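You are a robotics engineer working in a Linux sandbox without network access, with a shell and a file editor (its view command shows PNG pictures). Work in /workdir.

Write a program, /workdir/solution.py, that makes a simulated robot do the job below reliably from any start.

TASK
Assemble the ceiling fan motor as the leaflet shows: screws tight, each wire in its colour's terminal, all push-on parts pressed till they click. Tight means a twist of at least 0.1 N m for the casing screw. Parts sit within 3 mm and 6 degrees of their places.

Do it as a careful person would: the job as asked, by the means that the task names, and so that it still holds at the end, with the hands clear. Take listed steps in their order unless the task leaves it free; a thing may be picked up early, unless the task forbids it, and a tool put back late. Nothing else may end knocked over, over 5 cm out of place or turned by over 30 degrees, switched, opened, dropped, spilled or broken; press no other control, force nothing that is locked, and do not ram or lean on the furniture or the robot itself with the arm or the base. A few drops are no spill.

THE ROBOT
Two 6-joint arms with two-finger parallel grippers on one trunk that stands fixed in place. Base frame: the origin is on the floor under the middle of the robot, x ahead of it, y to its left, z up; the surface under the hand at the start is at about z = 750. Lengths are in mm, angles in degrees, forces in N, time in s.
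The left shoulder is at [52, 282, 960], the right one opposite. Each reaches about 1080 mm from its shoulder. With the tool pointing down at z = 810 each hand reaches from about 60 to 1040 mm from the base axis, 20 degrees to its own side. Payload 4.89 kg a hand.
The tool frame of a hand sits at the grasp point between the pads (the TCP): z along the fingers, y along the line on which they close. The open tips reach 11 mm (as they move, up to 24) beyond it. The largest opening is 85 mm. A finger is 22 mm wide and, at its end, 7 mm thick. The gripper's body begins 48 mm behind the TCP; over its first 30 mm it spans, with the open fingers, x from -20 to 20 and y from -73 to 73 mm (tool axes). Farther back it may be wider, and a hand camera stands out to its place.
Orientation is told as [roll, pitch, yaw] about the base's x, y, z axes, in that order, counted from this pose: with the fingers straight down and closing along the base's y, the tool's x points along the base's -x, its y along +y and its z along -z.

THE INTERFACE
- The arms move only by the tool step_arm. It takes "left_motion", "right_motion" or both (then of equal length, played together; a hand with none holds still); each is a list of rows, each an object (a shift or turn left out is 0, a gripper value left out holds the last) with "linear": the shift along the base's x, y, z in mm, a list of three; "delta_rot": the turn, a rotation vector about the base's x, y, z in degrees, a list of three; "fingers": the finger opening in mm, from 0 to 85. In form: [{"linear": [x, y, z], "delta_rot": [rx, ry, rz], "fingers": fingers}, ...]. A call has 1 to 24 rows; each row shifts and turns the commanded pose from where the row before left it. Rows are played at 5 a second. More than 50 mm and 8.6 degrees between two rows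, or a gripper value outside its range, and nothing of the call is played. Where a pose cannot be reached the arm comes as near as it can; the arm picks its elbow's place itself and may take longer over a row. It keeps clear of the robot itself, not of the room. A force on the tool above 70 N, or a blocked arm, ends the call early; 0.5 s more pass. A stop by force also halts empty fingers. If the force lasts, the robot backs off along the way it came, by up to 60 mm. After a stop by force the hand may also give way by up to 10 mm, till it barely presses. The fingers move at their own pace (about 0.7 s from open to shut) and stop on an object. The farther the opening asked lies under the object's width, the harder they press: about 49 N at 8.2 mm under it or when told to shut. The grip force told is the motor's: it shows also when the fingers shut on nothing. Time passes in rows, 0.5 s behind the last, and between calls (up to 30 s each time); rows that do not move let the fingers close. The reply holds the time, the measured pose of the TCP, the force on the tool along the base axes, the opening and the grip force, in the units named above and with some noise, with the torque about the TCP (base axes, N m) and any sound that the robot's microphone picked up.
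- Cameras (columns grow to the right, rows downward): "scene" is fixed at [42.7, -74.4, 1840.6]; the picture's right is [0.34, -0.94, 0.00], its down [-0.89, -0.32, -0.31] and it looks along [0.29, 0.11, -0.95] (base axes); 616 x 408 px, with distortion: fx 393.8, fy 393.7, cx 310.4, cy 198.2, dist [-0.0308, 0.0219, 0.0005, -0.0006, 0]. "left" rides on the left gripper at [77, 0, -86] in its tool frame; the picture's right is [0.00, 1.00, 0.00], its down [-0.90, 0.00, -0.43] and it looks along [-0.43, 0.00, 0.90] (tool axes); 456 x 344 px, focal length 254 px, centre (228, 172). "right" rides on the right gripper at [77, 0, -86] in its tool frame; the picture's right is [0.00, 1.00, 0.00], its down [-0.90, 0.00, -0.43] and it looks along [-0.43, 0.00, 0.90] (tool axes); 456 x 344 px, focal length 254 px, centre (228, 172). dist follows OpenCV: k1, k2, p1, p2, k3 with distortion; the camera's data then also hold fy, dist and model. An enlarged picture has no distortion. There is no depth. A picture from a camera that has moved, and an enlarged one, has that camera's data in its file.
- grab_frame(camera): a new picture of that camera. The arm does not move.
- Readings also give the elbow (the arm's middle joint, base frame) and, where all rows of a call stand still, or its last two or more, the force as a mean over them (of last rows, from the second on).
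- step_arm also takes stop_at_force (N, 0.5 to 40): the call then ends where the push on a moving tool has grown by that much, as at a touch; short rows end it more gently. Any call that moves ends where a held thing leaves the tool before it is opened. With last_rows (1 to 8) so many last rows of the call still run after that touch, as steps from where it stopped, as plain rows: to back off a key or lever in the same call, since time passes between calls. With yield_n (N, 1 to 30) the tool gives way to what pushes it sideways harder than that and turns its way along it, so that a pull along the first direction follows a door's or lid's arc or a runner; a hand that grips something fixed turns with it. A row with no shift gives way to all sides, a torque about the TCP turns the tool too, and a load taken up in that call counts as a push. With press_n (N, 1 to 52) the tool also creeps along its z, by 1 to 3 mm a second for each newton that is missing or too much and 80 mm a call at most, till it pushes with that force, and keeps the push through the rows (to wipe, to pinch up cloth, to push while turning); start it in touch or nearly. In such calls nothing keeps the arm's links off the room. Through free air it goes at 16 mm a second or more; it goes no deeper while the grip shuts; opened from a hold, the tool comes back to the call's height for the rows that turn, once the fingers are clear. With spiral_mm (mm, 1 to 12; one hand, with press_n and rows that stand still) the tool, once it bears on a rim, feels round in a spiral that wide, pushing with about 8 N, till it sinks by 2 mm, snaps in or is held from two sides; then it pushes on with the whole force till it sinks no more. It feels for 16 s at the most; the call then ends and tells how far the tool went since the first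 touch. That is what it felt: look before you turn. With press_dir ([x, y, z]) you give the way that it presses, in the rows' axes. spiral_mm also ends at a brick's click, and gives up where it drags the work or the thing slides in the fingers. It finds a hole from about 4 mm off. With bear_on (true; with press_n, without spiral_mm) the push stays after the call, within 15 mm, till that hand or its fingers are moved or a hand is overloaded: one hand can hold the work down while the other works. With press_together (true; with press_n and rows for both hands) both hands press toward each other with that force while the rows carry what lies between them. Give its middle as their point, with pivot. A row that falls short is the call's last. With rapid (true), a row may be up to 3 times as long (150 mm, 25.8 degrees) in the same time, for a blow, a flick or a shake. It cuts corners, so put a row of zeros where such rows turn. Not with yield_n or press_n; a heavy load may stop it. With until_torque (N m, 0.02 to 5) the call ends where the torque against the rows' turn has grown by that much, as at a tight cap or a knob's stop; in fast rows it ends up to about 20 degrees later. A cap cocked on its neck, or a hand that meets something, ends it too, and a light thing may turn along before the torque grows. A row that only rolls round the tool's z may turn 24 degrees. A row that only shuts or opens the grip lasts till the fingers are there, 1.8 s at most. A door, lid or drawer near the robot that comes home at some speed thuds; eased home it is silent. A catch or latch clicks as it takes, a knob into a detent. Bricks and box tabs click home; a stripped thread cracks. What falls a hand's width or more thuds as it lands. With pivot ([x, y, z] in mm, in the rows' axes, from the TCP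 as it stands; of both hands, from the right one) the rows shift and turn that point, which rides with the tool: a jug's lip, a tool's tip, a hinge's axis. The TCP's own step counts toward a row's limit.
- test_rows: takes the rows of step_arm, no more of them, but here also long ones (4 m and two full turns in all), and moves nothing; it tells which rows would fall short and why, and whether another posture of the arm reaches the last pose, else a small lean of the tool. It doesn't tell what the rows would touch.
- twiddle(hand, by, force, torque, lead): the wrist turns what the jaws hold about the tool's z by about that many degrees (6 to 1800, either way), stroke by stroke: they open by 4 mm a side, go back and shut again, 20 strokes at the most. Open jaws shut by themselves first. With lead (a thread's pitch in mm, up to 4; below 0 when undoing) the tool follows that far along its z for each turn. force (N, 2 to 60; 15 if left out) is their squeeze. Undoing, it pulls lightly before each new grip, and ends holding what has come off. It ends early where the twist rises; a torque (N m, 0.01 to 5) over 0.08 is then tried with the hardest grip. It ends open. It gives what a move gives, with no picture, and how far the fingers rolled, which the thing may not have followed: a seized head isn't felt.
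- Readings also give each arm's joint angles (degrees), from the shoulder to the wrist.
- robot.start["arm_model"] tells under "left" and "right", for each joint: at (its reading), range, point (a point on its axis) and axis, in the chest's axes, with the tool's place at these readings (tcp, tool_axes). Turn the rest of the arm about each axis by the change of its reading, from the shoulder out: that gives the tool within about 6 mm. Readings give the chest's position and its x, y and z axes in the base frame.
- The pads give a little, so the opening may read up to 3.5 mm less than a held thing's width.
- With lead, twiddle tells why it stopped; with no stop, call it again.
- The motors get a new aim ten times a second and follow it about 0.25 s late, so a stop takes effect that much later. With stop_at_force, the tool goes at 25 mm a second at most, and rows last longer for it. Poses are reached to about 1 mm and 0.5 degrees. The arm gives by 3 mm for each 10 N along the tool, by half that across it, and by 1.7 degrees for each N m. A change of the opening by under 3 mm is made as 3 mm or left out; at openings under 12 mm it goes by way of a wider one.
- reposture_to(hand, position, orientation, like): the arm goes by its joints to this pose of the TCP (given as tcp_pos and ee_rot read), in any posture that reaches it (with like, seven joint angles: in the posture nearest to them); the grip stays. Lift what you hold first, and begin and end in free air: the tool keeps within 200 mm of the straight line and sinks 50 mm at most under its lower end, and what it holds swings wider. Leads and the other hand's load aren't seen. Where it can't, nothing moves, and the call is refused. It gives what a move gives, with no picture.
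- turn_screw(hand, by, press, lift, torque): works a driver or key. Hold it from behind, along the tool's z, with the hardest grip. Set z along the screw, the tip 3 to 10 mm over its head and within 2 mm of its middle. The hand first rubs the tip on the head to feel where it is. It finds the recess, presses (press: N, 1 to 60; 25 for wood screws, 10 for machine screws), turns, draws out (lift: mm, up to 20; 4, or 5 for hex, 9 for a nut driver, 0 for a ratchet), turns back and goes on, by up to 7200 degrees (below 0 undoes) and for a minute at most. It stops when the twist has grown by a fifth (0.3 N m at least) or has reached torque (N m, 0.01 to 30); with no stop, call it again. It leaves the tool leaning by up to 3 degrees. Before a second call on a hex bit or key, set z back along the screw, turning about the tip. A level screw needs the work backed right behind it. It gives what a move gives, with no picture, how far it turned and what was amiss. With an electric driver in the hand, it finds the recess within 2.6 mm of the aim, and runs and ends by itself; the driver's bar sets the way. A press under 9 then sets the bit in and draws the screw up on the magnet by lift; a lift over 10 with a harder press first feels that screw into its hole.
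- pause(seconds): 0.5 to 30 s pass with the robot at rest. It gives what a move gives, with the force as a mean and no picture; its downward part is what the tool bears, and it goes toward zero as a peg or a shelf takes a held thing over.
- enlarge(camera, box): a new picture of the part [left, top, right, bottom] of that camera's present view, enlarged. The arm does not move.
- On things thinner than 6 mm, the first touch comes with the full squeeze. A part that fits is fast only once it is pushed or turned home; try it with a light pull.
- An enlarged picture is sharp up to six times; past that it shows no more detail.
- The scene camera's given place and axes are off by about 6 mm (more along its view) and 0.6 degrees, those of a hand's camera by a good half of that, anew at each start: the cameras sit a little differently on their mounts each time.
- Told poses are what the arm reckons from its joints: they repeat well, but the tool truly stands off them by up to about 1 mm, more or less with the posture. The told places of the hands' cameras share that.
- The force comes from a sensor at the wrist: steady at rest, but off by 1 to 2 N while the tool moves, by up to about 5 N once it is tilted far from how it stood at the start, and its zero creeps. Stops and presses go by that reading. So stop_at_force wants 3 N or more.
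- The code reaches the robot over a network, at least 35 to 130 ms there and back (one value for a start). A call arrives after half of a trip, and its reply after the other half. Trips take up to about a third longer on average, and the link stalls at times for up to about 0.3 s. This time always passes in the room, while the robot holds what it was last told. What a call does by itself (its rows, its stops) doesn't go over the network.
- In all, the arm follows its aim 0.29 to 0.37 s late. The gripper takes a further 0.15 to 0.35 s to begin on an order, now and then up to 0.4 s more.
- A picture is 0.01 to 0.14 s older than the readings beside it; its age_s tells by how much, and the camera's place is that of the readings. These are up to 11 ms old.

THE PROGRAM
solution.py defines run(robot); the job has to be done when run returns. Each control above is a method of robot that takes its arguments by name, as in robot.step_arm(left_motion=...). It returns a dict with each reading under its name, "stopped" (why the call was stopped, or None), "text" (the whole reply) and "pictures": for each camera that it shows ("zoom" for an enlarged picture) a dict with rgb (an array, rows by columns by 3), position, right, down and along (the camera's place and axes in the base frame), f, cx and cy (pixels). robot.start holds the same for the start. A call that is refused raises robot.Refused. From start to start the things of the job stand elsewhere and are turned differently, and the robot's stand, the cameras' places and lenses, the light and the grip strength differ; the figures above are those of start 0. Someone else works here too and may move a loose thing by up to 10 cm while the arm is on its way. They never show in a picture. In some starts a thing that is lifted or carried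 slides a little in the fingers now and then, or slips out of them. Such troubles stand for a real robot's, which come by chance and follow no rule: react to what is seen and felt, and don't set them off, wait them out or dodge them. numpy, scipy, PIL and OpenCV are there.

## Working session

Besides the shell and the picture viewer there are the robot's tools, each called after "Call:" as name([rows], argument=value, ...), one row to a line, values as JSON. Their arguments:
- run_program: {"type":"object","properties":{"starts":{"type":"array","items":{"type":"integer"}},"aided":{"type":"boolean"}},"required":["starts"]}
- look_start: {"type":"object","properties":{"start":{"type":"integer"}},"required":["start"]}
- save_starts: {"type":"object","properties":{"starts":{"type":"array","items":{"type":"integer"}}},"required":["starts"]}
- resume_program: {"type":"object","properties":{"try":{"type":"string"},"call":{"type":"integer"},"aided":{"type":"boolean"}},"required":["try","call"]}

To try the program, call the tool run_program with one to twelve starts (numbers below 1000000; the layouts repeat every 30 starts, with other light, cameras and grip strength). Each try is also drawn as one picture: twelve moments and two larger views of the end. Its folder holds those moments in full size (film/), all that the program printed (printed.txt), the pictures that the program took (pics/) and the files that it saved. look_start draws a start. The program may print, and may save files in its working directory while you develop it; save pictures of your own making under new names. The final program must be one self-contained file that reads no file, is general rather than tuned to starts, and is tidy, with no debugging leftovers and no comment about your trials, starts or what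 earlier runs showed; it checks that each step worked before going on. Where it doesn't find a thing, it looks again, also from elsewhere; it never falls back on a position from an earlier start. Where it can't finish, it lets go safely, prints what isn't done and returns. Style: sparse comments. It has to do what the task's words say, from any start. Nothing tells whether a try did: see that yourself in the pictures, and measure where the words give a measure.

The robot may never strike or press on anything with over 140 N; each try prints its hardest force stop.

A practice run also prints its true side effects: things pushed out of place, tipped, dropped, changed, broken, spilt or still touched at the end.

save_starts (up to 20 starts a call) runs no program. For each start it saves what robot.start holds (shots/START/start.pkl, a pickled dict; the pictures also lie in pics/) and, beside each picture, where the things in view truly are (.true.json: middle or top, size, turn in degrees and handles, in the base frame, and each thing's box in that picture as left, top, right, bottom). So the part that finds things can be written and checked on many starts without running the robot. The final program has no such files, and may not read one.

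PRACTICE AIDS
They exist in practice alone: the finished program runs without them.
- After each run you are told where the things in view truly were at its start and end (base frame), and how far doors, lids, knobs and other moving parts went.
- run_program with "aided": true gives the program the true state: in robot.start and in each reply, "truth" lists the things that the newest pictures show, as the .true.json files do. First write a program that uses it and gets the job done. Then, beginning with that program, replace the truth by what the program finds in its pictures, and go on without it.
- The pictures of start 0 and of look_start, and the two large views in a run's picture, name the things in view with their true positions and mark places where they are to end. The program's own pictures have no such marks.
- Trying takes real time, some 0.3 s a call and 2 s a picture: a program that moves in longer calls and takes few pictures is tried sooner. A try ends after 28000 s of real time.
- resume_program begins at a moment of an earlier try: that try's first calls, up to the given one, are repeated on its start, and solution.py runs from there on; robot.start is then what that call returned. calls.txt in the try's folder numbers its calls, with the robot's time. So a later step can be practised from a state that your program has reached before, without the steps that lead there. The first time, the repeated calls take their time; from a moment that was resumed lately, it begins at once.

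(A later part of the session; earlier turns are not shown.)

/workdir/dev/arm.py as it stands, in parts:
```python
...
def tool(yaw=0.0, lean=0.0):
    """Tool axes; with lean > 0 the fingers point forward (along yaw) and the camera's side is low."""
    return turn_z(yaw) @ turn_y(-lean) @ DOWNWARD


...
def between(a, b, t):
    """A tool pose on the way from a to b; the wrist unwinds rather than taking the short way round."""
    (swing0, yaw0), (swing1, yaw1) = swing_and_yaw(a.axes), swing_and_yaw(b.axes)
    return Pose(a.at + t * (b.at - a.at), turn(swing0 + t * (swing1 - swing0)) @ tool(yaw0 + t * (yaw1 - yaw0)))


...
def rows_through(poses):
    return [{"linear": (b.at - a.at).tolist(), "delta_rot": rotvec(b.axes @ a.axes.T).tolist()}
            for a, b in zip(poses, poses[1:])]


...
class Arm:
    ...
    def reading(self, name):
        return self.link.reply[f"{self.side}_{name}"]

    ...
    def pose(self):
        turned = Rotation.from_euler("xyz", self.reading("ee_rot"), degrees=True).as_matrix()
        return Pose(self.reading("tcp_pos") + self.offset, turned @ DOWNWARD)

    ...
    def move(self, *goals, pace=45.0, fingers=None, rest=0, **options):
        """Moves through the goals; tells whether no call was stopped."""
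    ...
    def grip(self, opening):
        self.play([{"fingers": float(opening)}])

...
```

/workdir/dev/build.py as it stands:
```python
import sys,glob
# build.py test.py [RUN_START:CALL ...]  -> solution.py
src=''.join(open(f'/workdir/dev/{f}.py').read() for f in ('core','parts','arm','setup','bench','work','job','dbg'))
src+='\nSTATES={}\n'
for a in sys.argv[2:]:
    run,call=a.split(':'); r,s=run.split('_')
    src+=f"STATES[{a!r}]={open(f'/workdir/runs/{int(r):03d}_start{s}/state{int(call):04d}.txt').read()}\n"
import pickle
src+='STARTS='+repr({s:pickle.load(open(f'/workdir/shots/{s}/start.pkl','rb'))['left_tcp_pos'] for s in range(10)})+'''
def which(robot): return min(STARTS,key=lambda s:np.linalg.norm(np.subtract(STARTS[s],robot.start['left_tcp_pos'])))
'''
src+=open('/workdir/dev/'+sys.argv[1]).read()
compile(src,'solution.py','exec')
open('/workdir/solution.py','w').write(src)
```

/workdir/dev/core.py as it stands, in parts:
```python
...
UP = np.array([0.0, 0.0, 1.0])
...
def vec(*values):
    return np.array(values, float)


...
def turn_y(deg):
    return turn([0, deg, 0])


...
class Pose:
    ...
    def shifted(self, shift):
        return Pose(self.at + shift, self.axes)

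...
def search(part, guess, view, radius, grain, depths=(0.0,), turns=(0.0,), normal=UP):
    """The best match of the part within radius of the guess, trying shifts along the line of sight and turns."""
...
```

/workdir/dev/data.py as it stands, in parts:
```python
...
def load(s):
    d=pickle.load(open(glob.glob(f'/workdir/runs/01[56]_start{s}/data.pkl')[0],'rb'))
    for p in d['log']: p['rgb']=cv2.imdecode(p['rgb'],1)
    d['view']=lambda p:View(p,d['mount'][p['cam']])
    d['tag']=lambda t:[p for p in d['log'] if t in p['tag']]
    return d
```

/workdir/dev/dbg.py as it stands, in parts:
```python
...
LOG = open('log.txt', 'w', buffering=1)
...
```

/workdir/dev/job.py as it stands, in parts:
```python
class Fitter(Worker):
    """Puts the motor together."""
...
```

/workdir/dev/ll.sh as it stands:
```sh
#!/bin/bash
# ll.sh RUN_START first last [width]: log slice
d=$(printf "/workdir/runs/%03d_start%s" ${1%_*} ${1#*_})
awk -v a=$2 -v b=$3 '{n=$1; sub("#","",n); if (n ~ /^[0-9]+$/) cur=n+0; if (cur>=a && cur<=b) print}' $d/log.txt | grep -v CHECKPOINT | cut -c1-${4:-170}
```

```bash
cd /workdir; python3 - <<'EOF'
import json,glob,pickle,numpy as np
for s in range(10):
    T={}
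    for f in glob.glob(f'shots/{s}/pics/*.true.json'):
        d=json.load(open(f)); d=d if isinstance(d,list) else d.get('things',d)
        for t in d: T[(t['name'],tuple(t['centre']))]=t
    for f in glob.glob(f'runs/01[56]_start{s}/data.pkl'):
        D=pickle.load(open(f,'rb'))
        def walk(o):
            if isinstance(o,dict):
                if 'centre' in o and 'name' in o: T[(o['name'],tuple(o['centre']))]=o
                else:
                    for v in o.values(): walk(v)
            elif isinstance(o,(list,tuple)):
                for v in o: walk(v)
        walk(D)
    c=[t for t in T.values() if 'lower' in t['name']][0]['centre']
    out=[]
    for t in T.values():
        p=np.array(t['centre'])
        d=min(np.hypot(p[0]-60,p[1]-420),np.hypot(p[0]-60,p[1]+420))
        if (d<300 or p[0]<270) and p[2]<850: out.append(f"{t['name'].split()[-1]}({p[0]:.0f},{p[1]:.0f},{p[2]:.0f} t{t['tilt']} d{d:.0f})")
    print(s,c[:2],' '.join(out))
EOF
dev/ll.sh 18_1 341 380 230 | grep -v truth | sed 's/head pan.*//' | tail -22; python3 -c "
import pickle
for s in range(10):
    d=pickle.load(open(f'/workdir/shots/{s}/start.pkl','rb')); print(s,d['chest position'],d['left_elbow'],d['pictures']['scene']['position'], d['arm_model']['left']['joints'][0] if 'joints' in d['arm_model']['left'] else list(d['arm_model']['left'])[:3])
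" | cut -c1-260
```

```text
0 [464.0, 110.0] spacer(264,418,770 t0 d204) bearing(314,455,775 t0 d256) bearing(314,385,775 t0 d256) capacitor(295,-254,775 t90 d288) screw(249,-75,754 t79 d393)
1 [414.0, 10.0] spacer(220,134,770 t0 d328) collar(264,160,775 t0 d330) bearing(264,355,775 t0 d214) bearing(264,285,775 t0 d245) screw(290,238,766 t79 d293) screw(200,-226,754 t79 d239) holder(253,-22,771 t0 d442) capacitor(212,-329,775 t91 d177) tail(334,-320,798 t0 d292) screw(230,73,766 t79 d386)
  358 test l left hand would fall short: row 5, 6, 7, 8, 9, 10, 11 (row 5: the arm would meet the other arm; short by 8.0 mm and 0.0 degrees; another posture of th
  359 test l left hand would fall short: row 10 (row 10: the arm would meet the other arm; short by 20.0 mm and 0.0 degrees; another posture of the arm reaches the
  361 L24  f=85 p[230.7,-89.0,940.7] r[0.0,-0.3,80.2] F[0.1,-0.4,0.6] T[0.05,-0.01,0.0] op85.3 
  362 L6  p[205.7,-144.7,854.2] r[0.0,0.0,90.0] F[-0.4,0.1,0.9] T[-0.02,-0.06,0.01] op85.3 
  364 L6  f=85 p[205.8,-210.2,839.0] r[0.0,0.0,90.0] F[-1.0,0.6,0.6] T[-0.1,-0.14,0.01] op85.3 
#365 t539 inspect screw left <200.6,-225.6,754.2 t81.8 b85 y89.2> 0.60
  366 L24  p[206.1,-210.4,845.4] r[0.0,0.0,90.0] F[-0.2,0.1,0.2] T[-0.01,-0.05,-0.01] op85.3 left hand out of reach, approached as far as the arm can: row 1 (row 1: the arm would meet the other arm; short by 24.0 mm and 0.0 degree
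  367 L1  p[206.7,-174.3,869.7] r[0.0,0.0,84.7] F[-0.6,-0.3,0.2] T[0.05,-0.11,-0.01] op85.3 
  368 test l left hand would fall short: row 1, 2, 3, 4, 5, 6, 7 (row 1: the arm would meet the other arm; short by 33.0 mm and 36.0 degrees; another posture of th
  369 L23  p[430.6,359.4,1440.6] r[-0.1,-0.1,-0.1] F[-0.5,-0.3,0.3] T[0.05,-0.1,0.0] op85.3 
  370 test r right hand would fall short: row 2, 3, 4, 5 (row 2: the arm would meet the robot's body; short by 35.0 mm and 0.0 degrees; another posture of the arm 
#370 t549 TROUBLE there is no way to grip the screw
  371 test r right hand would fall short: row 6, 7, 8, 9 (row 6: the arm would meet the robot's body; short by 7.0 mm and 0.0 degrees; another posture of the arm r
  372 test r right hand would fall short: row 6, 7, 8, 9 (row 6: the arm would meet the robot's body; short by 6.0 mm and 0.0 degrees; another posture of the arm r
  373 test r right hand would fall short: row 5, 6, 7, 8, 9 (row 5: the arm would meet the robot's body; short by 7.0 mm and 0.0 degrees; another posture of the ar
  374 test r right hand would fall short: row 6, 7, 8, 9 (row 6: the arm would meet the robot's body; short by 7.0 mm and 0.0 degrees; another posture of the arm r
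  375 test r right hand would fall short: row 2, 3, 4, 5, 6, 7, 8, 9, 10 (row 2: the arm would meet the robot's body; short by 80.0 mm and 11.0 degrees; another po
  376 test r right hand would fall short: row 6, 7, 8, 9 (row 6: the arm would meet the robot's body; short by 19.0 mm and 0.0 degrees; another posture of the arm 
  377 test r right hand would fall short: row 2, 3, 4, 5, 6, 7, 8, 9 (row 2: the arm would meet the robot's body; short by 123.0 mm and 26.0 degrees; another postu
  378 test r right hand would fall short: row 4, 5, 6, 7, 8, 9 (row 4: the arm would meet the robot's body; short by 8.0 mm and 0.0 degrees; another posture of the
  379 test r right hand would fall short: row 2, 3, 4, 5, 6, 7, 8, 9, 10, 11 (row 2: the arm would meet the robot's body; short by 38.0 mm and 9.0 degrees; another
  380 test l left hand would fall short: row 5, 6, 7, 8, 9, 10, 11 (row 5: the arm would meet the other arm; short by 18.0 mm and 0.0 degrees; another posture of t
0 [0.1, 0.1, 960.1] [144.0, 408.1, 1377.1] [  42.7  -74.4 1840.6] ['at', 'range', 'point']
1 [-0.1, 0.1, 959.9] [86.0, 411.0, 1384.0] [ -19.1    6.6 1482.3] ['at', 'range', 'point']
2 [-0.2, -0.0, 959.9] [91.8, 405.1, 1384.0] [ 204.5  -65.4 1866.6] ['at', 'range', 'point']
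3 [0.2, -0.0, 960.0] [53.1, 414.2, 1384.9] [  42.7 -691.4 1479.3] ['at', 'range', 'point']
4 [-0.1, -0.2, 960.0] [143.9, 406.1, 1376.9] [  70.9 -687.1 1425.7] ['at', 'range', 'point']
5 [0.0, -0.0, 960.1] [157.9, 424.0, 1374.1] [ 367.3 -725.5 1394.8] ['at', 'range', 'point']
6 [0.1, -0.0, 960.0] [102.8, 401.1, 1382.0] [ 113.6 -105.3 1872.6] ['at', 'range', 'point']
7 [0.1, 0.0, 960.1] [173.0, 414.9, 1370.0] [  50.   -32.1 1822.1] ['at', 'range', 'point']
8 [0.0, -0.1, 960.2] [200.0, 394.2, 1360.9] [  272.2 -1019.1  1696.3] ['at', 'range', 'point']
9 [0.1, 0.0, 960.0] [153.0, 398.0, 1374.1] [ 152.7  161.5 1837.8] ['at', 'range', 'point']Traceback (most recent call last):
  File "<stdin>", line 17, in <module>
IndexError: list index out of range
```

```bash
cd /workdir; cat > dev/x5.py <<'EOF'


def run(robot):
    s = which(robot); j = Fitter(robot)
    park = {0: (430, 360, 1440), 1: (380, 130, 1480), 2: (270, 130, 1480), 3: (380, 130, 1480), 4: (300, 230, 1500), 5: (380, 130, 1480)}[s]
    arm, other = (j.right, j.left) if s in (3, 5) else (j.left, j.right)
    arm.move(Pose([520, 330 * arm.sign, 1100], tool()))
    other.move(Pose([450, 300 * other.sign, 1300], tool()), Pose([park[0], park[1] * other.sign, park[2]], tool()))
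    LOG.write(f"{park} {other.pose.at} {other.reading('joint angles')} {other.link.reply['text'][-200:]}\n")
    arm.move(Pose([450, 0, 1000], tool()))
    why = {}
    for x in (185, 215, 255):
        for y in range(-40, -441, -50):
            line = ''
            for yaw in range(-165, 166, 30):
                axes = tool(yaw) if s != 5 else turn_y(20) @ tool(yaw)
                hand = Pose([x, y, 775], axes)
                poses = [arm.pose]
                for g in (Pose([x + 120, y, 900], axes), hand.shifted(70 * UP), hand): poses += [between(poses[-1], g, 0.5), g]
                t = robot.test_rows(**{f'{arm.side}_motion': rows_through(poses)})['text']
                line += '.' if 'short' not in t else 'o' if 'other arm' in t else 'b' if 'body' in t else '?'
                why[line[-1]] = t
            LOG.write(f'{x} {y:4d} {line}\n')
    LOG.write(str(why))
EOF
python3 dev/build.py x5.py
```

```text
(no output)
```

Call:
run_program(starts=[0,1,2,3,4,5])

```text
start 0: the program ran to its end; ended at 23 s after 327 calls; force stops 0; side effects: none; picture: runs/022_start0/film.png
truly, at the start (base frame, mm): fan rotor middle [524.0, -105.0, 773.0], turned -90.0 degrees; wound stator middle [339.0, -105.0, 828.0], turned -177.0 degrees; brass spacer middle [264.0, 418.0, 770.0], turned 114.0 degrees; upper fan casing middle [512.0, 459.0, 784.0], turned 163.0 degrees; stop collar middle [314.0, 260.0, 775.0], turned -90.0 degrees; red-sealed bearing middle [314.0, 455.0, 775.0], turned -90.0 degrees; blue-sealed bearing middle [314.0, 385.0, 775.0], turned -90.0 degrees; casing screw middle [489.0, 263.0, 766.0], turned -8.0 degrees; nylon terminal holder middle [280.0, 50.0, 771.0], turned -142.0 degrees; running capacitor middle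 [295.0, -254.0, 775.0], turned -116.0 degrees; red wire tail middle [474.0, -220.0, 798.0], turned -90.0 degrees; black wire tail middle [429.0, -220.0, 798.0], turned -90.0 degrees; rubber shaft cap middle [601.0, -279.0, 770.0], turned 44.0 degrees; fan leaflet middle [788.0, 123.0, 883.0], turned -80.0 degrees; lower fan casing middle [464.0, 110.0, 777.0], turned -90.0 degrees; fan job board middle [444.0, 110.0, 763.0], turned -90.0 degrees
truly, at the end (base frame, mm): fan rotor middle [524.0, -105.0, 773.0], turned -90.0 degrees; wound stator middle [339.0, -105.0, 828.0], turned -177.0 degrees; brass spacer middle [264.0, 418.0, 770.0], turned 114.0 degrees; upper fan casing middle [512.0, 459.0, 784.0], turned 163.0 degrees; stop collar middle [314.0, 260.0, 775.0], turned -90.0 degrees; red-sealed bearing middle [314.0, 455.0, 775.0], turned -90.0 degrees; blue-sealed bearing middle [314.0, 385.0, 775.0], turned -90.0 degrees; casing screw middle [489.0, 263.0, 766.0], turned -8.0 degrees; nylon terminal holder middle [280.0, 50.0, 771.0], turned -142.0 degrees; running capacitor middle [295.0, -254.0, 775.0], turned -116.0 degrees; rubber shaft cap middle [601.0, -279.0, 770.0], turned 44.0 degrees; lower fan casing middle [464.0, 110.0, 777.0], turned -90.0 degrees; fan job board middle [444.0, 110.0, 763.0], turned -90.0 degrees; red screwdriver middle [429.0, -295.0, 777.0], turned 180.0 degrees; fan leaflet middle [788.0, 123.0, 883.0], turned -80.0 degrees

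start 1: the program ran to its end; ended at 24 s after 327 calls; force stops 0; side effects: none; picture: runs/022_start1/film.png
truly, at the start (base frame, mm): fan rotor middle [474.0, -205.0, 773.0], turned -90.0 degrees; wound stator middle [304.0, -195.0, 828.0], turned -70.0 degrees; brass spacer middle [220.0, 134.0, 770.0], turned -170.0 degrees; upper fan casing middle [470.0, 376.0, 784.0], turned -179.0 degrees; stop collar middle [264.0, 160.0, 775.0], turned -90.0 degrees; red-sealed bearing middle [264.0, 355.0, 775.0], turned -90.0 degrees; blue-sealed bearing middle [264.0, 285.0, 775.0], turned -90.0 degrees; casing screw middle [290.0, 238.0, 766.0], turned 137.0 degrees; casing screw middle [200.0, -226.0, 754.0], turned -174.0 degrees; nylon terminal holder middle [253.0, -22.0, 771.0], turned -29.0 degrees; running capacitor middle [212.0, -329.0, 775.0], turned 17.0 degrees; red wire tail middle [424.0, -320.0, 798.0], turned -90.0 degrees; blue wire tail middle [334.0, -320.0, 798.0], turned -90.0 degrees; black wire tail middle [379.0, -320.0, 798.0], turned -90.0 degrees; rubber shaft cap middle [549.0, -68.0, 770.0], turned 74.0 degrees; fan leaflet middle [730.0, 35.0, 883.0], turned -101.0 degrees
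truly, at the end (base frame, mm): fan rotor middle [474.0, -205.0, 773.0], turned -90.0 degrees; wound stator middle [304.0, -195.0, 828.0], turned -70.0 degrees; brass spacer middle [220.0, 134.0, 770.0], turned -170.0 degrees; upper fan casing middle [470.0, 376.0, 784.0], turned -179.0 degrees; stop collar middle [264.0, 160.0, 775.0], turned -90.0 degrees; red-sealed bearing middle [264.0, 355.0, 775.0], turned -90.0 degrees; blue-sealed bearing middle [264.0, 285.0, 775.0], turned -90.0 degrees; casing screw middle [290.0, 238.0, 766.0], turned 137.0 degrees; casing screw middle [200.0, -226.0, 754.0], turned -174.0 degrees; nylon terminal holder middle [253.0, -22.0, 771.0], turned -29.0 degrees; running capacitor middle [212.0, -329.0, 775.0], turned 17.0 degrees; red wire tail middle [424.0, -320.0, 798.0], turned -90.0 degrees; blue wire tail middle [334.0, -320.0, 798.0], turned -90.0 degrees; black wire tail middle [379.0, -320.0, 798.0], turned -90.0 degrees; rubber shaft cap middle [549.0, -68.0, 770.0], turned 74.0 degrees; lower fan casing middle [414.0, 10.0, 777.0], turned -90.0 degrees

start 2: the program ran to its end; ended at 37 s after 327 calls; force stops 0; side effects: none; picture: runs/022_start2/film.png
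truly, at the start (base frame, mm): fan rotor middle [524.0, -205.0, 773.0], turned -90.0 degrees; wound stator middle [354.0, -195.0, 828.0], turned -70.0 degrees; brass spacer middle [260.0, 155.0, 770.0], turned 28.0 degrees; upper fan casing middle [489.0, 285.0, 784.0], turned -65.0 degrees; stop collar middle [314.0, 160.0, 775.0], turned -90.0 degrees; red-sealed bearing middle [314.0, 355.0, 775.0], turned -90.0 degrees; blue-sealed bearing middle [314.0, 285.0, 775.0], turned -90.0 degrees; casing screw middle [266.0, 248.0, 766.0], turned -11.0 degrees; casing screw middle [278.0, 350.0, 766.0], turned 27.0 degrees; casing screw middle [341.0, 103.0, 766.0], turned 93.0 degrees; nylon terminal holder middle [308.0, -25.0, 771.0], turned -1.0 degrees; running capacitor middle [264.0, -301.0, 775.0], turned -100.0 degrees; red wire tail middle [474.0, -320.0, 798.0], turned -90.0 degrees; blue wire tail middle [384.0, -320.0, 798.0], turned -90.0 degrees; black wire tail middle [429.0, -320.0, 798.0], turned -90.0 degrees; rubber shaft cap middle [618.0, -374.0, 770.0], turned -145.0 degrees
truly, at the end (base frame, mm): fan rotor middle [524.0, -205.0, 773.0], turned -90.0 degrees; wound stator middle [354.0, -195.0, 828.0], turned -70.0 degrees; brass spacer middle [260.0, 155.0, 770.0], turned 28.0 degrees; upper fan casing middle [489.0, 285.0, 784.0], turned -65.0 degrees; stop collar middle [314.0, 160.0, 775.0], turned -90.0 degrees; red-sealed bearing middle [314.0, 355.0, 775.0], turned -90.0 degrees; blue-sealed bearing middle [314.0, 285.0, 775.0], turned -90.0 degrees; casing screw middle [266.0, 248.0, 766.0], turned -11.0 degrees; casing screw middle [278.0, 350.0, 766.0], turned 27.0 degrees; casing screw middle [341.0, 103.0, 766.0], turned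 93.0 degrees; nylon terminal holder middle [308.0, -25.0, 771.0], turned -1.0 degrees; running capacitor middle [264.0, -301.0, 775.0], turned -100.0 degrees; rubber shaft cap middle [618.0, -374.0, 770.0], turned -145.0 degrees; lower fan casing middle [464.0, 10.0, 777.0], turned -90.0 degrees; fan job board middle [444.0, 10.0, 763.0], turned -90.0 degrees; fan leaflet middle [786.0, -1.0, 883.0], turned -88.0 degrees

start 3: the program ran to its end; ended at 41 s after 327 calls; force stops 0; side effects: none; picture: runs/022_start3/film.png
truly, at the start (base frame, mm): fan rotor middle [624.0, -255.0, 773.0], turned -90.0 degrees; wound stator middle [454.0, -245.0, 828.0], turned -70.0 degrees; brass spacer middle [473.0, 131.0, 770.0], turned 174.0 degrees; upper fan casing middle [618.0, 313.0, 784.0], turned -174.0 degrees; stop collar middle [414.0, 110.0, 775.0], turned -90.0 degrees; red-sealed bearing middle [414.0, 305.0, 775.0], turned -90.0 degrees; blue-sealed bearing middle [414.0, 235.0, 775.0], turned -90.0 degrees; casing screw middle [337.0, 149.0, 754.0], turned 159.0 degrees; casing screw middle [589.0, 143.0, 766.0], turned 1.0 degrees; casing screw middle [339.0, 92.0, 754.0], turned 136.0 degrees; nylon terminal holder middle [399.0, -29.0, 771.0], turned -47.0 degrees; running capacitor middle [381.0, -439.0, 775.0], turned -26.0 degrees; red wire tail middle [574.0, -370.0, 798.0], turned -90.0 degrees; blue wire tail middle [484.0, -370.0, 798.0], turned -90.0 degrees; black wire tail middle [529.0, -370.0, 798.0], turned -90.0 degrees; rubber shaft cap middle [724.0, -391.0, 770.0], turned 170.0 degrees
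truly, at the end (base frame, mm): fan rotor middle [624.0, -255.0, 773.0], turned -90.0 degrees; wound stator middle [454.0, -245.0, 828.0], turned -70.0 degrees; brass spacer middle [473.0, 131.0, 770.0], turned 174.0 degrees; upper fan casing middle [618.0, 313.0, 784.0], turned -174.0 degrees; stop collar middle [414.0, 110.0, 775.0], turned -90.0 degrees; red-sealed bearing middle [414.0, 305.0, 775.0], turned -90.0 degrees; blue-sealed bearing middle [414.0, 235.0, 775.0], turned -90.0 degrees; casing screw middle [337.0, 149.0, 754.0], turned 159.0 degrees; casing screw middle [589.0, 143.0, 766.0], turned 1.0 degrees; casing screw middle [339.0, 92.0, 754.0], turned 136.0 degrees; nylon terminal holder middle [399.0, -29.0, 771.0], turned -47.0 degrees; running capacitor middle [381.0, -439.0, 775.0], turned -26.0 degrees; red wire tail middle [574.0, -370.0, 798.0], turned -90.0 degrees; blue wire tail middle [484.0, -370.0, 798.0], turned -90.0 degrees; black wire tail middle [529.0, -370.0, 798.0], turned -90.0 degrees; rubber shaft cap middle [724.0, -391.0, 770.0], turned 170.0 degrees

start 4: the program ran to its end; ended at 37 s after 327 calls; force stops 0; side effects: none; picture: runs/022_start4/film.png
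truly, at the start (base frame, mm): fan rotor middle [574.0, -155.0, 773.0], turned -90.0 degrees; wound stator middle [404.0, -145.0, 828.0], turned -70.0 degrees; brass spacer middle [336.0, 275.0, 770.0], turned -177.0 degrees; upper fan casing middle [545.0, 441.0, 784.0], turned 20.0 degrees; stop collar middle [364.0, 210.0, 775.0], turned -90.0 degrees; red-sealed bearing middle [364.0, 405.0, 775.0], turned -90.0 degrees; blue-sealed bearing middle [364.0, 335.0, 775.0], turned -90.0 degrees; casing screw middle [526.0, 231.0, 766.0], turned 44.0 degrees; casing screw middle [324.0, 369.0, 766.0], turned 76.0 degrees; casing screw middle [326.0, 98.0, 766.0], turned -169.0 degrees; nylon terminal holder middle [353.0, -8.0, 771.0], turned -78.0 degrees; running capacitor middle [347.0, -330.0, 775.0], turned -153.0 degrees; red wire tail middle [524.0, -270.0, 798.0], turned -90.0 degrees; blue wire tail middle [434.0, -270.0, 798.0], turned -90.0 degrees; black wire tail middle [479.0, -270.0, 798.0], turned -90.0 degrees; rubber shaft cap middle [616.0, -323.0, 770.0], turned -128.0 degrees
truly, at the end (base frame, mm): fan rotor middle [574.0, -155.0, 773.0], turned -90.0 degrees; wound stator middle [404.0, -145.0, 828.0], turned -70.0 degrees; brass spacer middle [336.0, 275.0, 770.0], turned -177.0 degrees; upper fan casing middle [545.0, 441.0, 784.0], turned 20.0 degrees; stop collar middle [364.0, 210.0, 775.0], turned -90.0 degrees; red-sealed bearing middle [364.0, 405.0, 775.0], turned -90.0 degrees; blue-sealed bearing middle [364.0, 335.0, 775.0], turned -90.0 degrees; casing screw middle [526.0, 231.0, 766.0], turned 44.0 degrees; casing screw middle [324.0, 369.0, 766.0], turned 76.0 degrees; casing screw middle [326.0, 98.0, 766.0], turned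 -169.0 degrees; nylon terminal holder middle [353.0, -8.0, 771.0], turned -78.0 degrees; running capacitor middle [347.0, -330.0, 775.0], turned -153.0 degrees; red wire tail middle [524.0, -270.0, 798.0], turned -90.0 degrees; blue wire tail middle [434.0, -270.0, 798.0], turned -90.0 degrees; black wire tail middle [479.0, -270.0, 798.0], turned -90.0 degrees; rubber shaft cap middle [616.0, -323.0, 770.0], turned -128.0 degrees

start 5: the program ran to its end; ended at 43 s after 327 calls; force stops 0; side effects: none; picture: runs/022_start5/film.png
truly, at the start (base frame, mm): fan rotor middle [624.0, -155.0, 773.0], turned -90.0 degrees; wound stator middle [394.0, -167.0, 825.0], turned -34.0 degrees; brass spacer middle [370.0, 371.0, 770.0], turned 14.0 degrees; upper fan casing middle [594.0, 366.0, 784.0], turned 107.0 degrees; stop collar middle [414.0, 210.0, 775.0], turned -90.0 degrees; red-sealed bearing middle [414.0, 405.0, 775.0], turned -90.0 degrees; blue-sealed bearing middle [414.0, 335.0, 775.0], turned -90.0 degrees; casing screw middle [573.0, 204.0, 766.0], turned 155.0 degrees; nylon terminal holder middle [403.0, -8.0, 771.0], turned -78.0 degrees; running capacitor middle [371.0, -328.0, 776.0], turned -151.0 degrees; red wire tail middle [574.0, -270.0, 798.0], turned -90.0 degrees; blue wire tail middle [484.0, -270.0, 798.0], turned -90.0 degrees; black wire tail middle [529.0, -270.0, 798.0], turned -90.0 degrees; rubber shaft cap middle [667.0, -287.0, 770.0], turned -49.0 degrees; red screwdriver middle [529.0, -345.0, 777.0], turned -180.0 degrees; lower fan casing middle [564.0, 60.0, 777.0], turned -90.0 degrees
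truly, at the end (base frame, mm): fan rotor middle [624.0, -155.0, 773.0], turned -90.0 degrees; wound stator middle [394.0, -167.0, 825.0], turned -34.0 degrees; brass spacer middle [370.0, 371.0, 770.0], turned 14.0 degrees; upper fan casing middle [594.0, 366.0, 784.0], turned 107.0 degrees; stop collar middle [414.0, 210.0, 775.0], turned -90.0 degrees; red-sealed bearing middle [414.0, 405.0, 775.0], turned -90.0 degrees; blue-sealed bearing middle [414.0, 335.0, 775.0], turned -90.0 degrees; casing screw middle [573.0, 204.0, 766.0], turned 155.0 degrees; casing screw middle [360.0, 248.0, 765.0], turned 180.0 degrees; nylon terminal holder middle [403.0, -8.0, 771.0], turned -78.0 degrees; running capacitor middle [371.0, -328.0, 776.0], turned -151.0 degrees; red wire tail middle [574.0, -270.0, 798.0], turned -90.0 degrees; blue wire tail middle [484.0, -270.0, 798.0], turned -90.0 degrees; black wire tail middle [529.0, -270.0, 798.0], turned -90.0 degrees; rubber shaft cap middle [667.0, -287.0, 770.0], turned -49.0 degrees; lower fan casing middle [564.0, 60.0, 777.0], turned -90.0 degrees
```

```bash
cd /workdir; for s in 0 1 2 3 4 5; do head -1 runs/022_start$s/log.txt | cut -c1-110; done; paste <(grep -E '^[0-9]{3} ' runs/022_start0/log.txt) <(for s in 1; do grep -E '^[0-9]{3} ' runs/022_start$s/log.txt | cut -c9-; done) <(grep -E '^[0-9]{3} ' runs/022_start2/log.txt | cut -c9-) <(grep -E '^[0-9]{3} ' runs/022_start4/log.txt | cut -c9-) <(grep -E '^[0-9]{3} ' runs/022_start3/log.txt | cut -c9-) <(grep -E '^[0-9]{3} ' runs/022_start5/log.txt | cut -c9-); tail -1 runs/022_start3/log.txt | cut -c1-900
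```

```text
(430, 360, 1440) [ 429.3 -360.1 1440.5] [-11.9, -1.0, 0.0, 41.7, 40.9, 89.9, -11.9] ]
(380, 130, 1480) [ 380.9 -134.7 1475.7] [23.5, 21.5, 0.0, 1.2, 23.0, 90.1, 23.5]  joints allow a turn about th
(270, 130, 1480) [ 269.6 -130.3 1480.1] [32.2, 4.4, 0.0, 26.0, 30.6, 90.2, 32.3] elbow: [83.9, -396.9, 1384.1]
(380, 130, 1480) [ 380.7  133.8 1475.2] [23.6, 21.4, 0.0, 1.5, 23.1, 90.0, 23.7]  -409.0, 1383.0]
(300, 230, 1500) [ 299.9 -229.7 1499.5] [12.5, 1.5, 0.0, 23.1, 24.9, 90.1, 12.5] right_elbow: [69.1, -410.8, 1
(380, 130, 1480) [ 380.2  134.2 1476. ] [23.7, 21.4, 0.0, 1.3, 23.1, 90.2, 23.6] elbow: [20.0, -409.0, 1382.9]
185  -40 bbbbbbbbbb??	 bbbbbbbbbb??	 bbbbbbbbbb??	 bbbbbbbbbb??	 ??bbbbbbbbbb	 ??bbbbbbbbbb
185  -90 bbbbbbbbbb??	 bbbbbbbbbb??	 bbbbbbbbbb??	 bbbbbbbbbb??	 ??bbbbbbbbbb	 ?bbbbbbbbbbb
185 -140 bbbbbbbobb??	 bbbbbbbbbb??	 bbbbbbbbbb??	 bbbbbbbbbb??	 ?bbbbbbbbbbb	 ?bbbbbbbbbbb
185 -190 bbbooooooo??	 bbbbbbbbbb??	 bbbbbbbbbb??	 bbbbbbbbbb??	 ?bbbbbbbbbbb	 ?bbbbbbbbbbb
185 -240 oooooooooo??	 bbbbbbbbbb??	 bbbbbbbbbb??	 bbbbbboobb??	 ?bbbbbbbbbbb	 bbbbbbbbbbbb
185 -290 oooooooooo??	 bbbbbbbobb??	 bbbbbbbbbb??	 bbbbbooobb??	 bbbbbbbbbbbb	 bbbbbbbbbbbb
185 -340 oooooooooo??	 bbbbbboobb??	 bbbbbboobb??	 bbbboooobb??	 bbbbbbbbbbb?	 bbbbbbbbbbb?
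185 -390 oooooooooo??	 oobobooobo??	 oobbbooobb??	 ooobboooob??	 bbbbbbbbbbb?	 bbbbbbbbbbb?
185 -440 oobbooooob??	 obbbooobbb??	 obbbooobbb??	 obbbooobbb??	 bbbbbbbbbb??	 bbbbbbbbbbb?
215  -40 ..bb....bb??	 ..bb....bb??	 ..bb....bb??	 ..bb....bb??	 ??bb....bb..	 ?.bb....bb..
215  -90 ..bb....bb??	 ..bb....bb??	 ..bb....bb??	 ..bb....bb??	 ??bb....bb..	 ?.bb....bb..
215 -140 ..bb....bb??	 ..bb....bb??	 ..bb....bb??	 ..bb....bb??	 ?.bb....bb..	 ?.bb....bb..
215 -190 ..bb..oobb??	 ..bb....bb??	 ..bb....bb??	 ..bb....bb??	 ?.bb....bb..	 ?.bb....bb..
215 -240 oooooooooo??	 ..bb....bb??	 ..bb....bb??	 ..bb....bb??	 ?bbbbbbbbbbb	 ..bb....bb..
215 -290 oooooooooo??	 ..bb....bb??	 ..bb....bb??	 ..bb....bb??	 bbbbbbbbbbbb	 ..bb....bb..
215 -340 oooooooooo??	 ..bb..o.bb??	 ..bb..o.bb??	 ..bb..oobb??	 bbbbbbbbbbb?	 bbbbbbbbbbb?
215 -390 oooooooooo??	 ..bbboobbb??	 ..bbboobbb??	 ..bbboobbb??	 bbbbbbbbbbb?	 bbbbbbbbbbb?
215 -440 oooooooooo??	 ..bb.oo.bb??	 ..bb.oo.bb??	 ..bb.oo.bb??	 bbbbbbbbbb??	 bbbbbbbbbbb?
255  -40 ..........??	 ..........??	 ..........??	 ..........??	 ??..........	 ?...........
255  -90 ..........??	 ..........??	 ..........??	 ..........??	 ?...........	 ?...........
255 -140 ..........??	 ..........??	 ..........??	 ..........??	 ?...........	 ?...........
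255 -190 ..........??	 ..........??	 ..........??	 ..........??	 ?...........	 ?...........
255 -240 ......o...??	 ..........??	 ..........??	 ..........??	 ?bbbbbbbbbbb	 ............
255 -290 .....oo...??	 ..........??	 ..........??	 ..........??	 bbbbbbbbbbbb	 ............
255 -340 .....o....??	 ..........??	 ..........??	 ..........??	 bbbbbbbbbbb?	 ............
255 -390 .......ooo??	 ..........??	 ..........??	 ..........??	 bbbbbbbbbbb?	 ...........?
255 -440 ????????????	 ????????????	 ????????????	 ????????????	 bbbbbbbbbb??	 ...........?
{'?': 'right hand would fall short: row 2, 3, 4, 5, 6 (row 2: joint 6 at its end (1 is at the shoulder); short by 34.0 mm and 12.0 degrees; another posture of the arm reaches the last pose)', 'b': "right hand would fall short: row 4, 5, 6 (row 4: the arm would meet the robot's body; short by 25.0 mm and 0.0 degrees; another posture of the arm reaches the last pose)", '.': 'every row is in reach'}
```

```bash
cd /workdir; cat > dev/x5.py <<'EOF'


def run(robot):
    import re
    s = which(robot); j = Fitter(robot)
    park = (270, 130, 1480)
    arm, other = (j.left, j.right)
    arm.move(Pose([520, 330 * arm.sign, 1100], tool()))
    other.move(Pose([450, 300 * other.sign, 1300], tool()), Pose([park[0], park[1] * other.sign, park[2]], tool()))
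    arm.move(Pose([450, 0, 1000], tool()))
    def ok(tip, axes):
        hand = Pose(tip - 24 * axes[:, 2], axes)
        poses = [arm.pose]
        for g in (Pose([400, tip[1], 900], axes), hand.shifted(vec(150, 0, 0)), hand): poses += [between(poses[-1], g, 0.5), g]
        t = robot.test_rows(**{f'{arm.side}_motion': rows_through(poses)})['text']
        m = re.search(r'row (\d+): (.*?); short by ([\d.]+)', t)
        return 'ok   ' if not m else f"{m[1]}{'b' if 'body' in m[2] else 'o' if 'other' in m[2] else '?'}{tip[0] + float(m[3]):.0f}"
    for opening in (85, 18):
        arm.grip(opening)
        for y, z in ((-226, 751), (0, 751), (-226, 765), (-226, 850), (-350, 751)):
            for lean in (0, 20, 35, 50) if z == 751 and y == -226 else (0, 35):
                LOG.write(f'{opening} y{y} z{z} lean {lean:2d}: ' + ' '.join(ok(vec(150, y, z), turn_y(lean) @ tool(yaw)) for yaw in (-165, -135, -90, -45, 0, 45, 90)) + '\n')
    arm.move(Pose([300, -226, 900], tool()), Pose([230, -226, 800], tool()))
    for c in ('scene', 'left'): robot.grab_frame(camera=c)
EOF
python3 dev/build.py x5.py
```

```text
(no output)
```

Call:
run_program(starts=[1], aided=true)

```text
start 1: the program ran to its end; ended at 21 s after 176 calls; force stops 1, the hardest at 97 N; side effects: fan stator is still touched; picture: runs/023_start1/film.png
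truly, at the start (base frame, mm): fan rotor middle [474.0, -205.0, 773.0], turned -90.0 degrees; wound stator middle [304.0, -195.0, 828.0], turned -70.0 degrees; brass spacer middle [220.0, 134.0, 770.0], turned -170.0 degrees; upper fan casing middle [470.0, 376.0, 784.0], turned -179.0 degrees; stop collar middle [264.0, 160.0, 775.0], turned -90.0 degrees; red-sealed bearing middle [264.0, 355.0, 775.0], turned -90.0 degrees; blue-sealed bearing middle [264.0, 285.0, 775.0], turned -90.0 degrees; casing screw middle [290.0, 238.0, 766.0], turned 137.0 degrees; casing screw middle [200.0, -226.0, 754.0], turned -174.0 degrees; nylon terminal holder middle [253.0, -22.0, 771.0], turned -29.0 degrees; running capacitor middle [212.0, -329.0, 775.0], turned 17.0 degrees; red wire tail middle [424.0, -320.0, 798.0], turned -90.0 degrees; blue wire tail middle [334.0, -320.0, 798.0], turned -90.0 degrees; black wire tail middle [379.0, -320.0, 798.0], turned -90.0 degrees; rubber shaft cap middle [549.0, -68.0, 770.0], turned 74.0 degrees; fan leaflet middle [730.0, 35.0, 883.0], turned -101.0 degrees
truly, at the end (base frame, mm): fan rotor middle [474.0, -205.0, 773.0], turned -90.0 degrees; wound stator middle [295.0, -211.0, 828.0], turned -72.0 degrees; brass spacer middle [220.0, 134.0, 770.0], turned -170.0 degrees; upper fan casing middle [470.0, 376.0, 784.0], turned -179.0 degrees; stop collar middle [264.0, 160.0, 775.0], turned -90.0 degrees; casing screw middle [200.0, -226.0, 754.0], turned -174.0 degrees; casing screw middle [230.0, 73.0, 766.0], turned -127.0 degrees; nylon terminal holder middle [253.0, -22.0, 771.0], turned -29.0 degrees; running capacitor middle [212.0, -329.0, 775.0], turned 17.0 degrees; rubber shaft cap middle [549.0, -68.0,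 770.0], turned 74.0 degrees; red screwdriver middle [379.0, -395.0, 777.0], turned -180.0 degrees; fan job board middle [394.0, 10.0, 763.0], turned -90.0 degrees; lower fan casing middle [414.0, 10.0, 777.0], turned -90.0 degrees
```

```bash
cd /workdir; cat runs/023_start1/log.txt; python3 -c "
from PIL import Image
i=Image.open('runs/023_start1/film.png'); print(i.size)"
```

```text
85 y-226 z751 lean  0: 6b188 6b209 6b220 6b209 6b175 6b209 6b221
85 y-226 z751 lean 20: 6b181 6b199 6b209 6b199 6b170 6b199 6b209
85 y-226 z751 lean 35: 6b175 6b191 6b197 6b191 6b166 6b191 6b197
85 y-226 z751 lean 50: 6b169 6b181 6b184 6b181 6b161 6b181 6b184
85 y0 z751 lean  0: 6b188 6b210 6b221 6b209 6b175 6b210 6b221
85 y0 z751 lean 35: 6b175 6b191 6b197 6b191 6b166 6b191 6b197
85 y-226 z765 lean  0: 6b188 6b209 6b220 6b209 6b175 6b209 6b220
85 y-226 z765 lean 35: 6b175 6b189 ok    6b189 6b166 6b189 ok   
85 y-226 z850 lean  0: ok    ok    ok    ok    ok    ok    ok   
85 y-226 z850 lean 35: ok    ok    ok    ok    ok    ok    ok   
85 y-350 z751 lean  0: 6b188 6b209 6b220 6b212 6b217 6b216 6b220
85 y-350 z751 lean 35: 2?157 2?158 2?158 2?158 2?158 2?159 2?160
18 y-226 z751 lean  0: 6b186 6b200 6b204 6b200 6b178 6b200 6b204
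18 y-226 z751 lean 20: 6b178 6b181 6b181 6b181 6b175 6b181 6b181
18 y-226 z751 lean 35: 6b177 6b180 6b178 6b180 6b173 6b180 6b178
18 y-226 z751 lean 50: 6b173 6b175 6b173 6b175 6b172 6b175 6b173
18 y0 z751 lean  0: 6b186 6b200 6b204 6b200 6b178 6b200 6b204
18 y0 z751 lean 35: 6b177 6b180 6b178 6b180 6b173 6b180 6b178
18 y-226 z765 lean  0: 6b180 6b186 6b188 6b186 6b175 6b186 6b188
18 y-226 z765 lean 35: 6b177 6b180 6b178 6b180 6b173 6b180 6b178
18 y-226 z850 lean  0: ok    ok    ok    ok    ok    ok    ok   
18 y-226 z850 lean 35: ok    ok    ok    ok    ok    ok    ok   
18 y-350 z751 lean  0: 6b186 6b200 6b204 6b203 6b217 6b216 6b204
18 y-350 z751 lean 35: 2?157 2?158 2?158 2?158 2?158 2?158 2?160
(1280, 1000)
```

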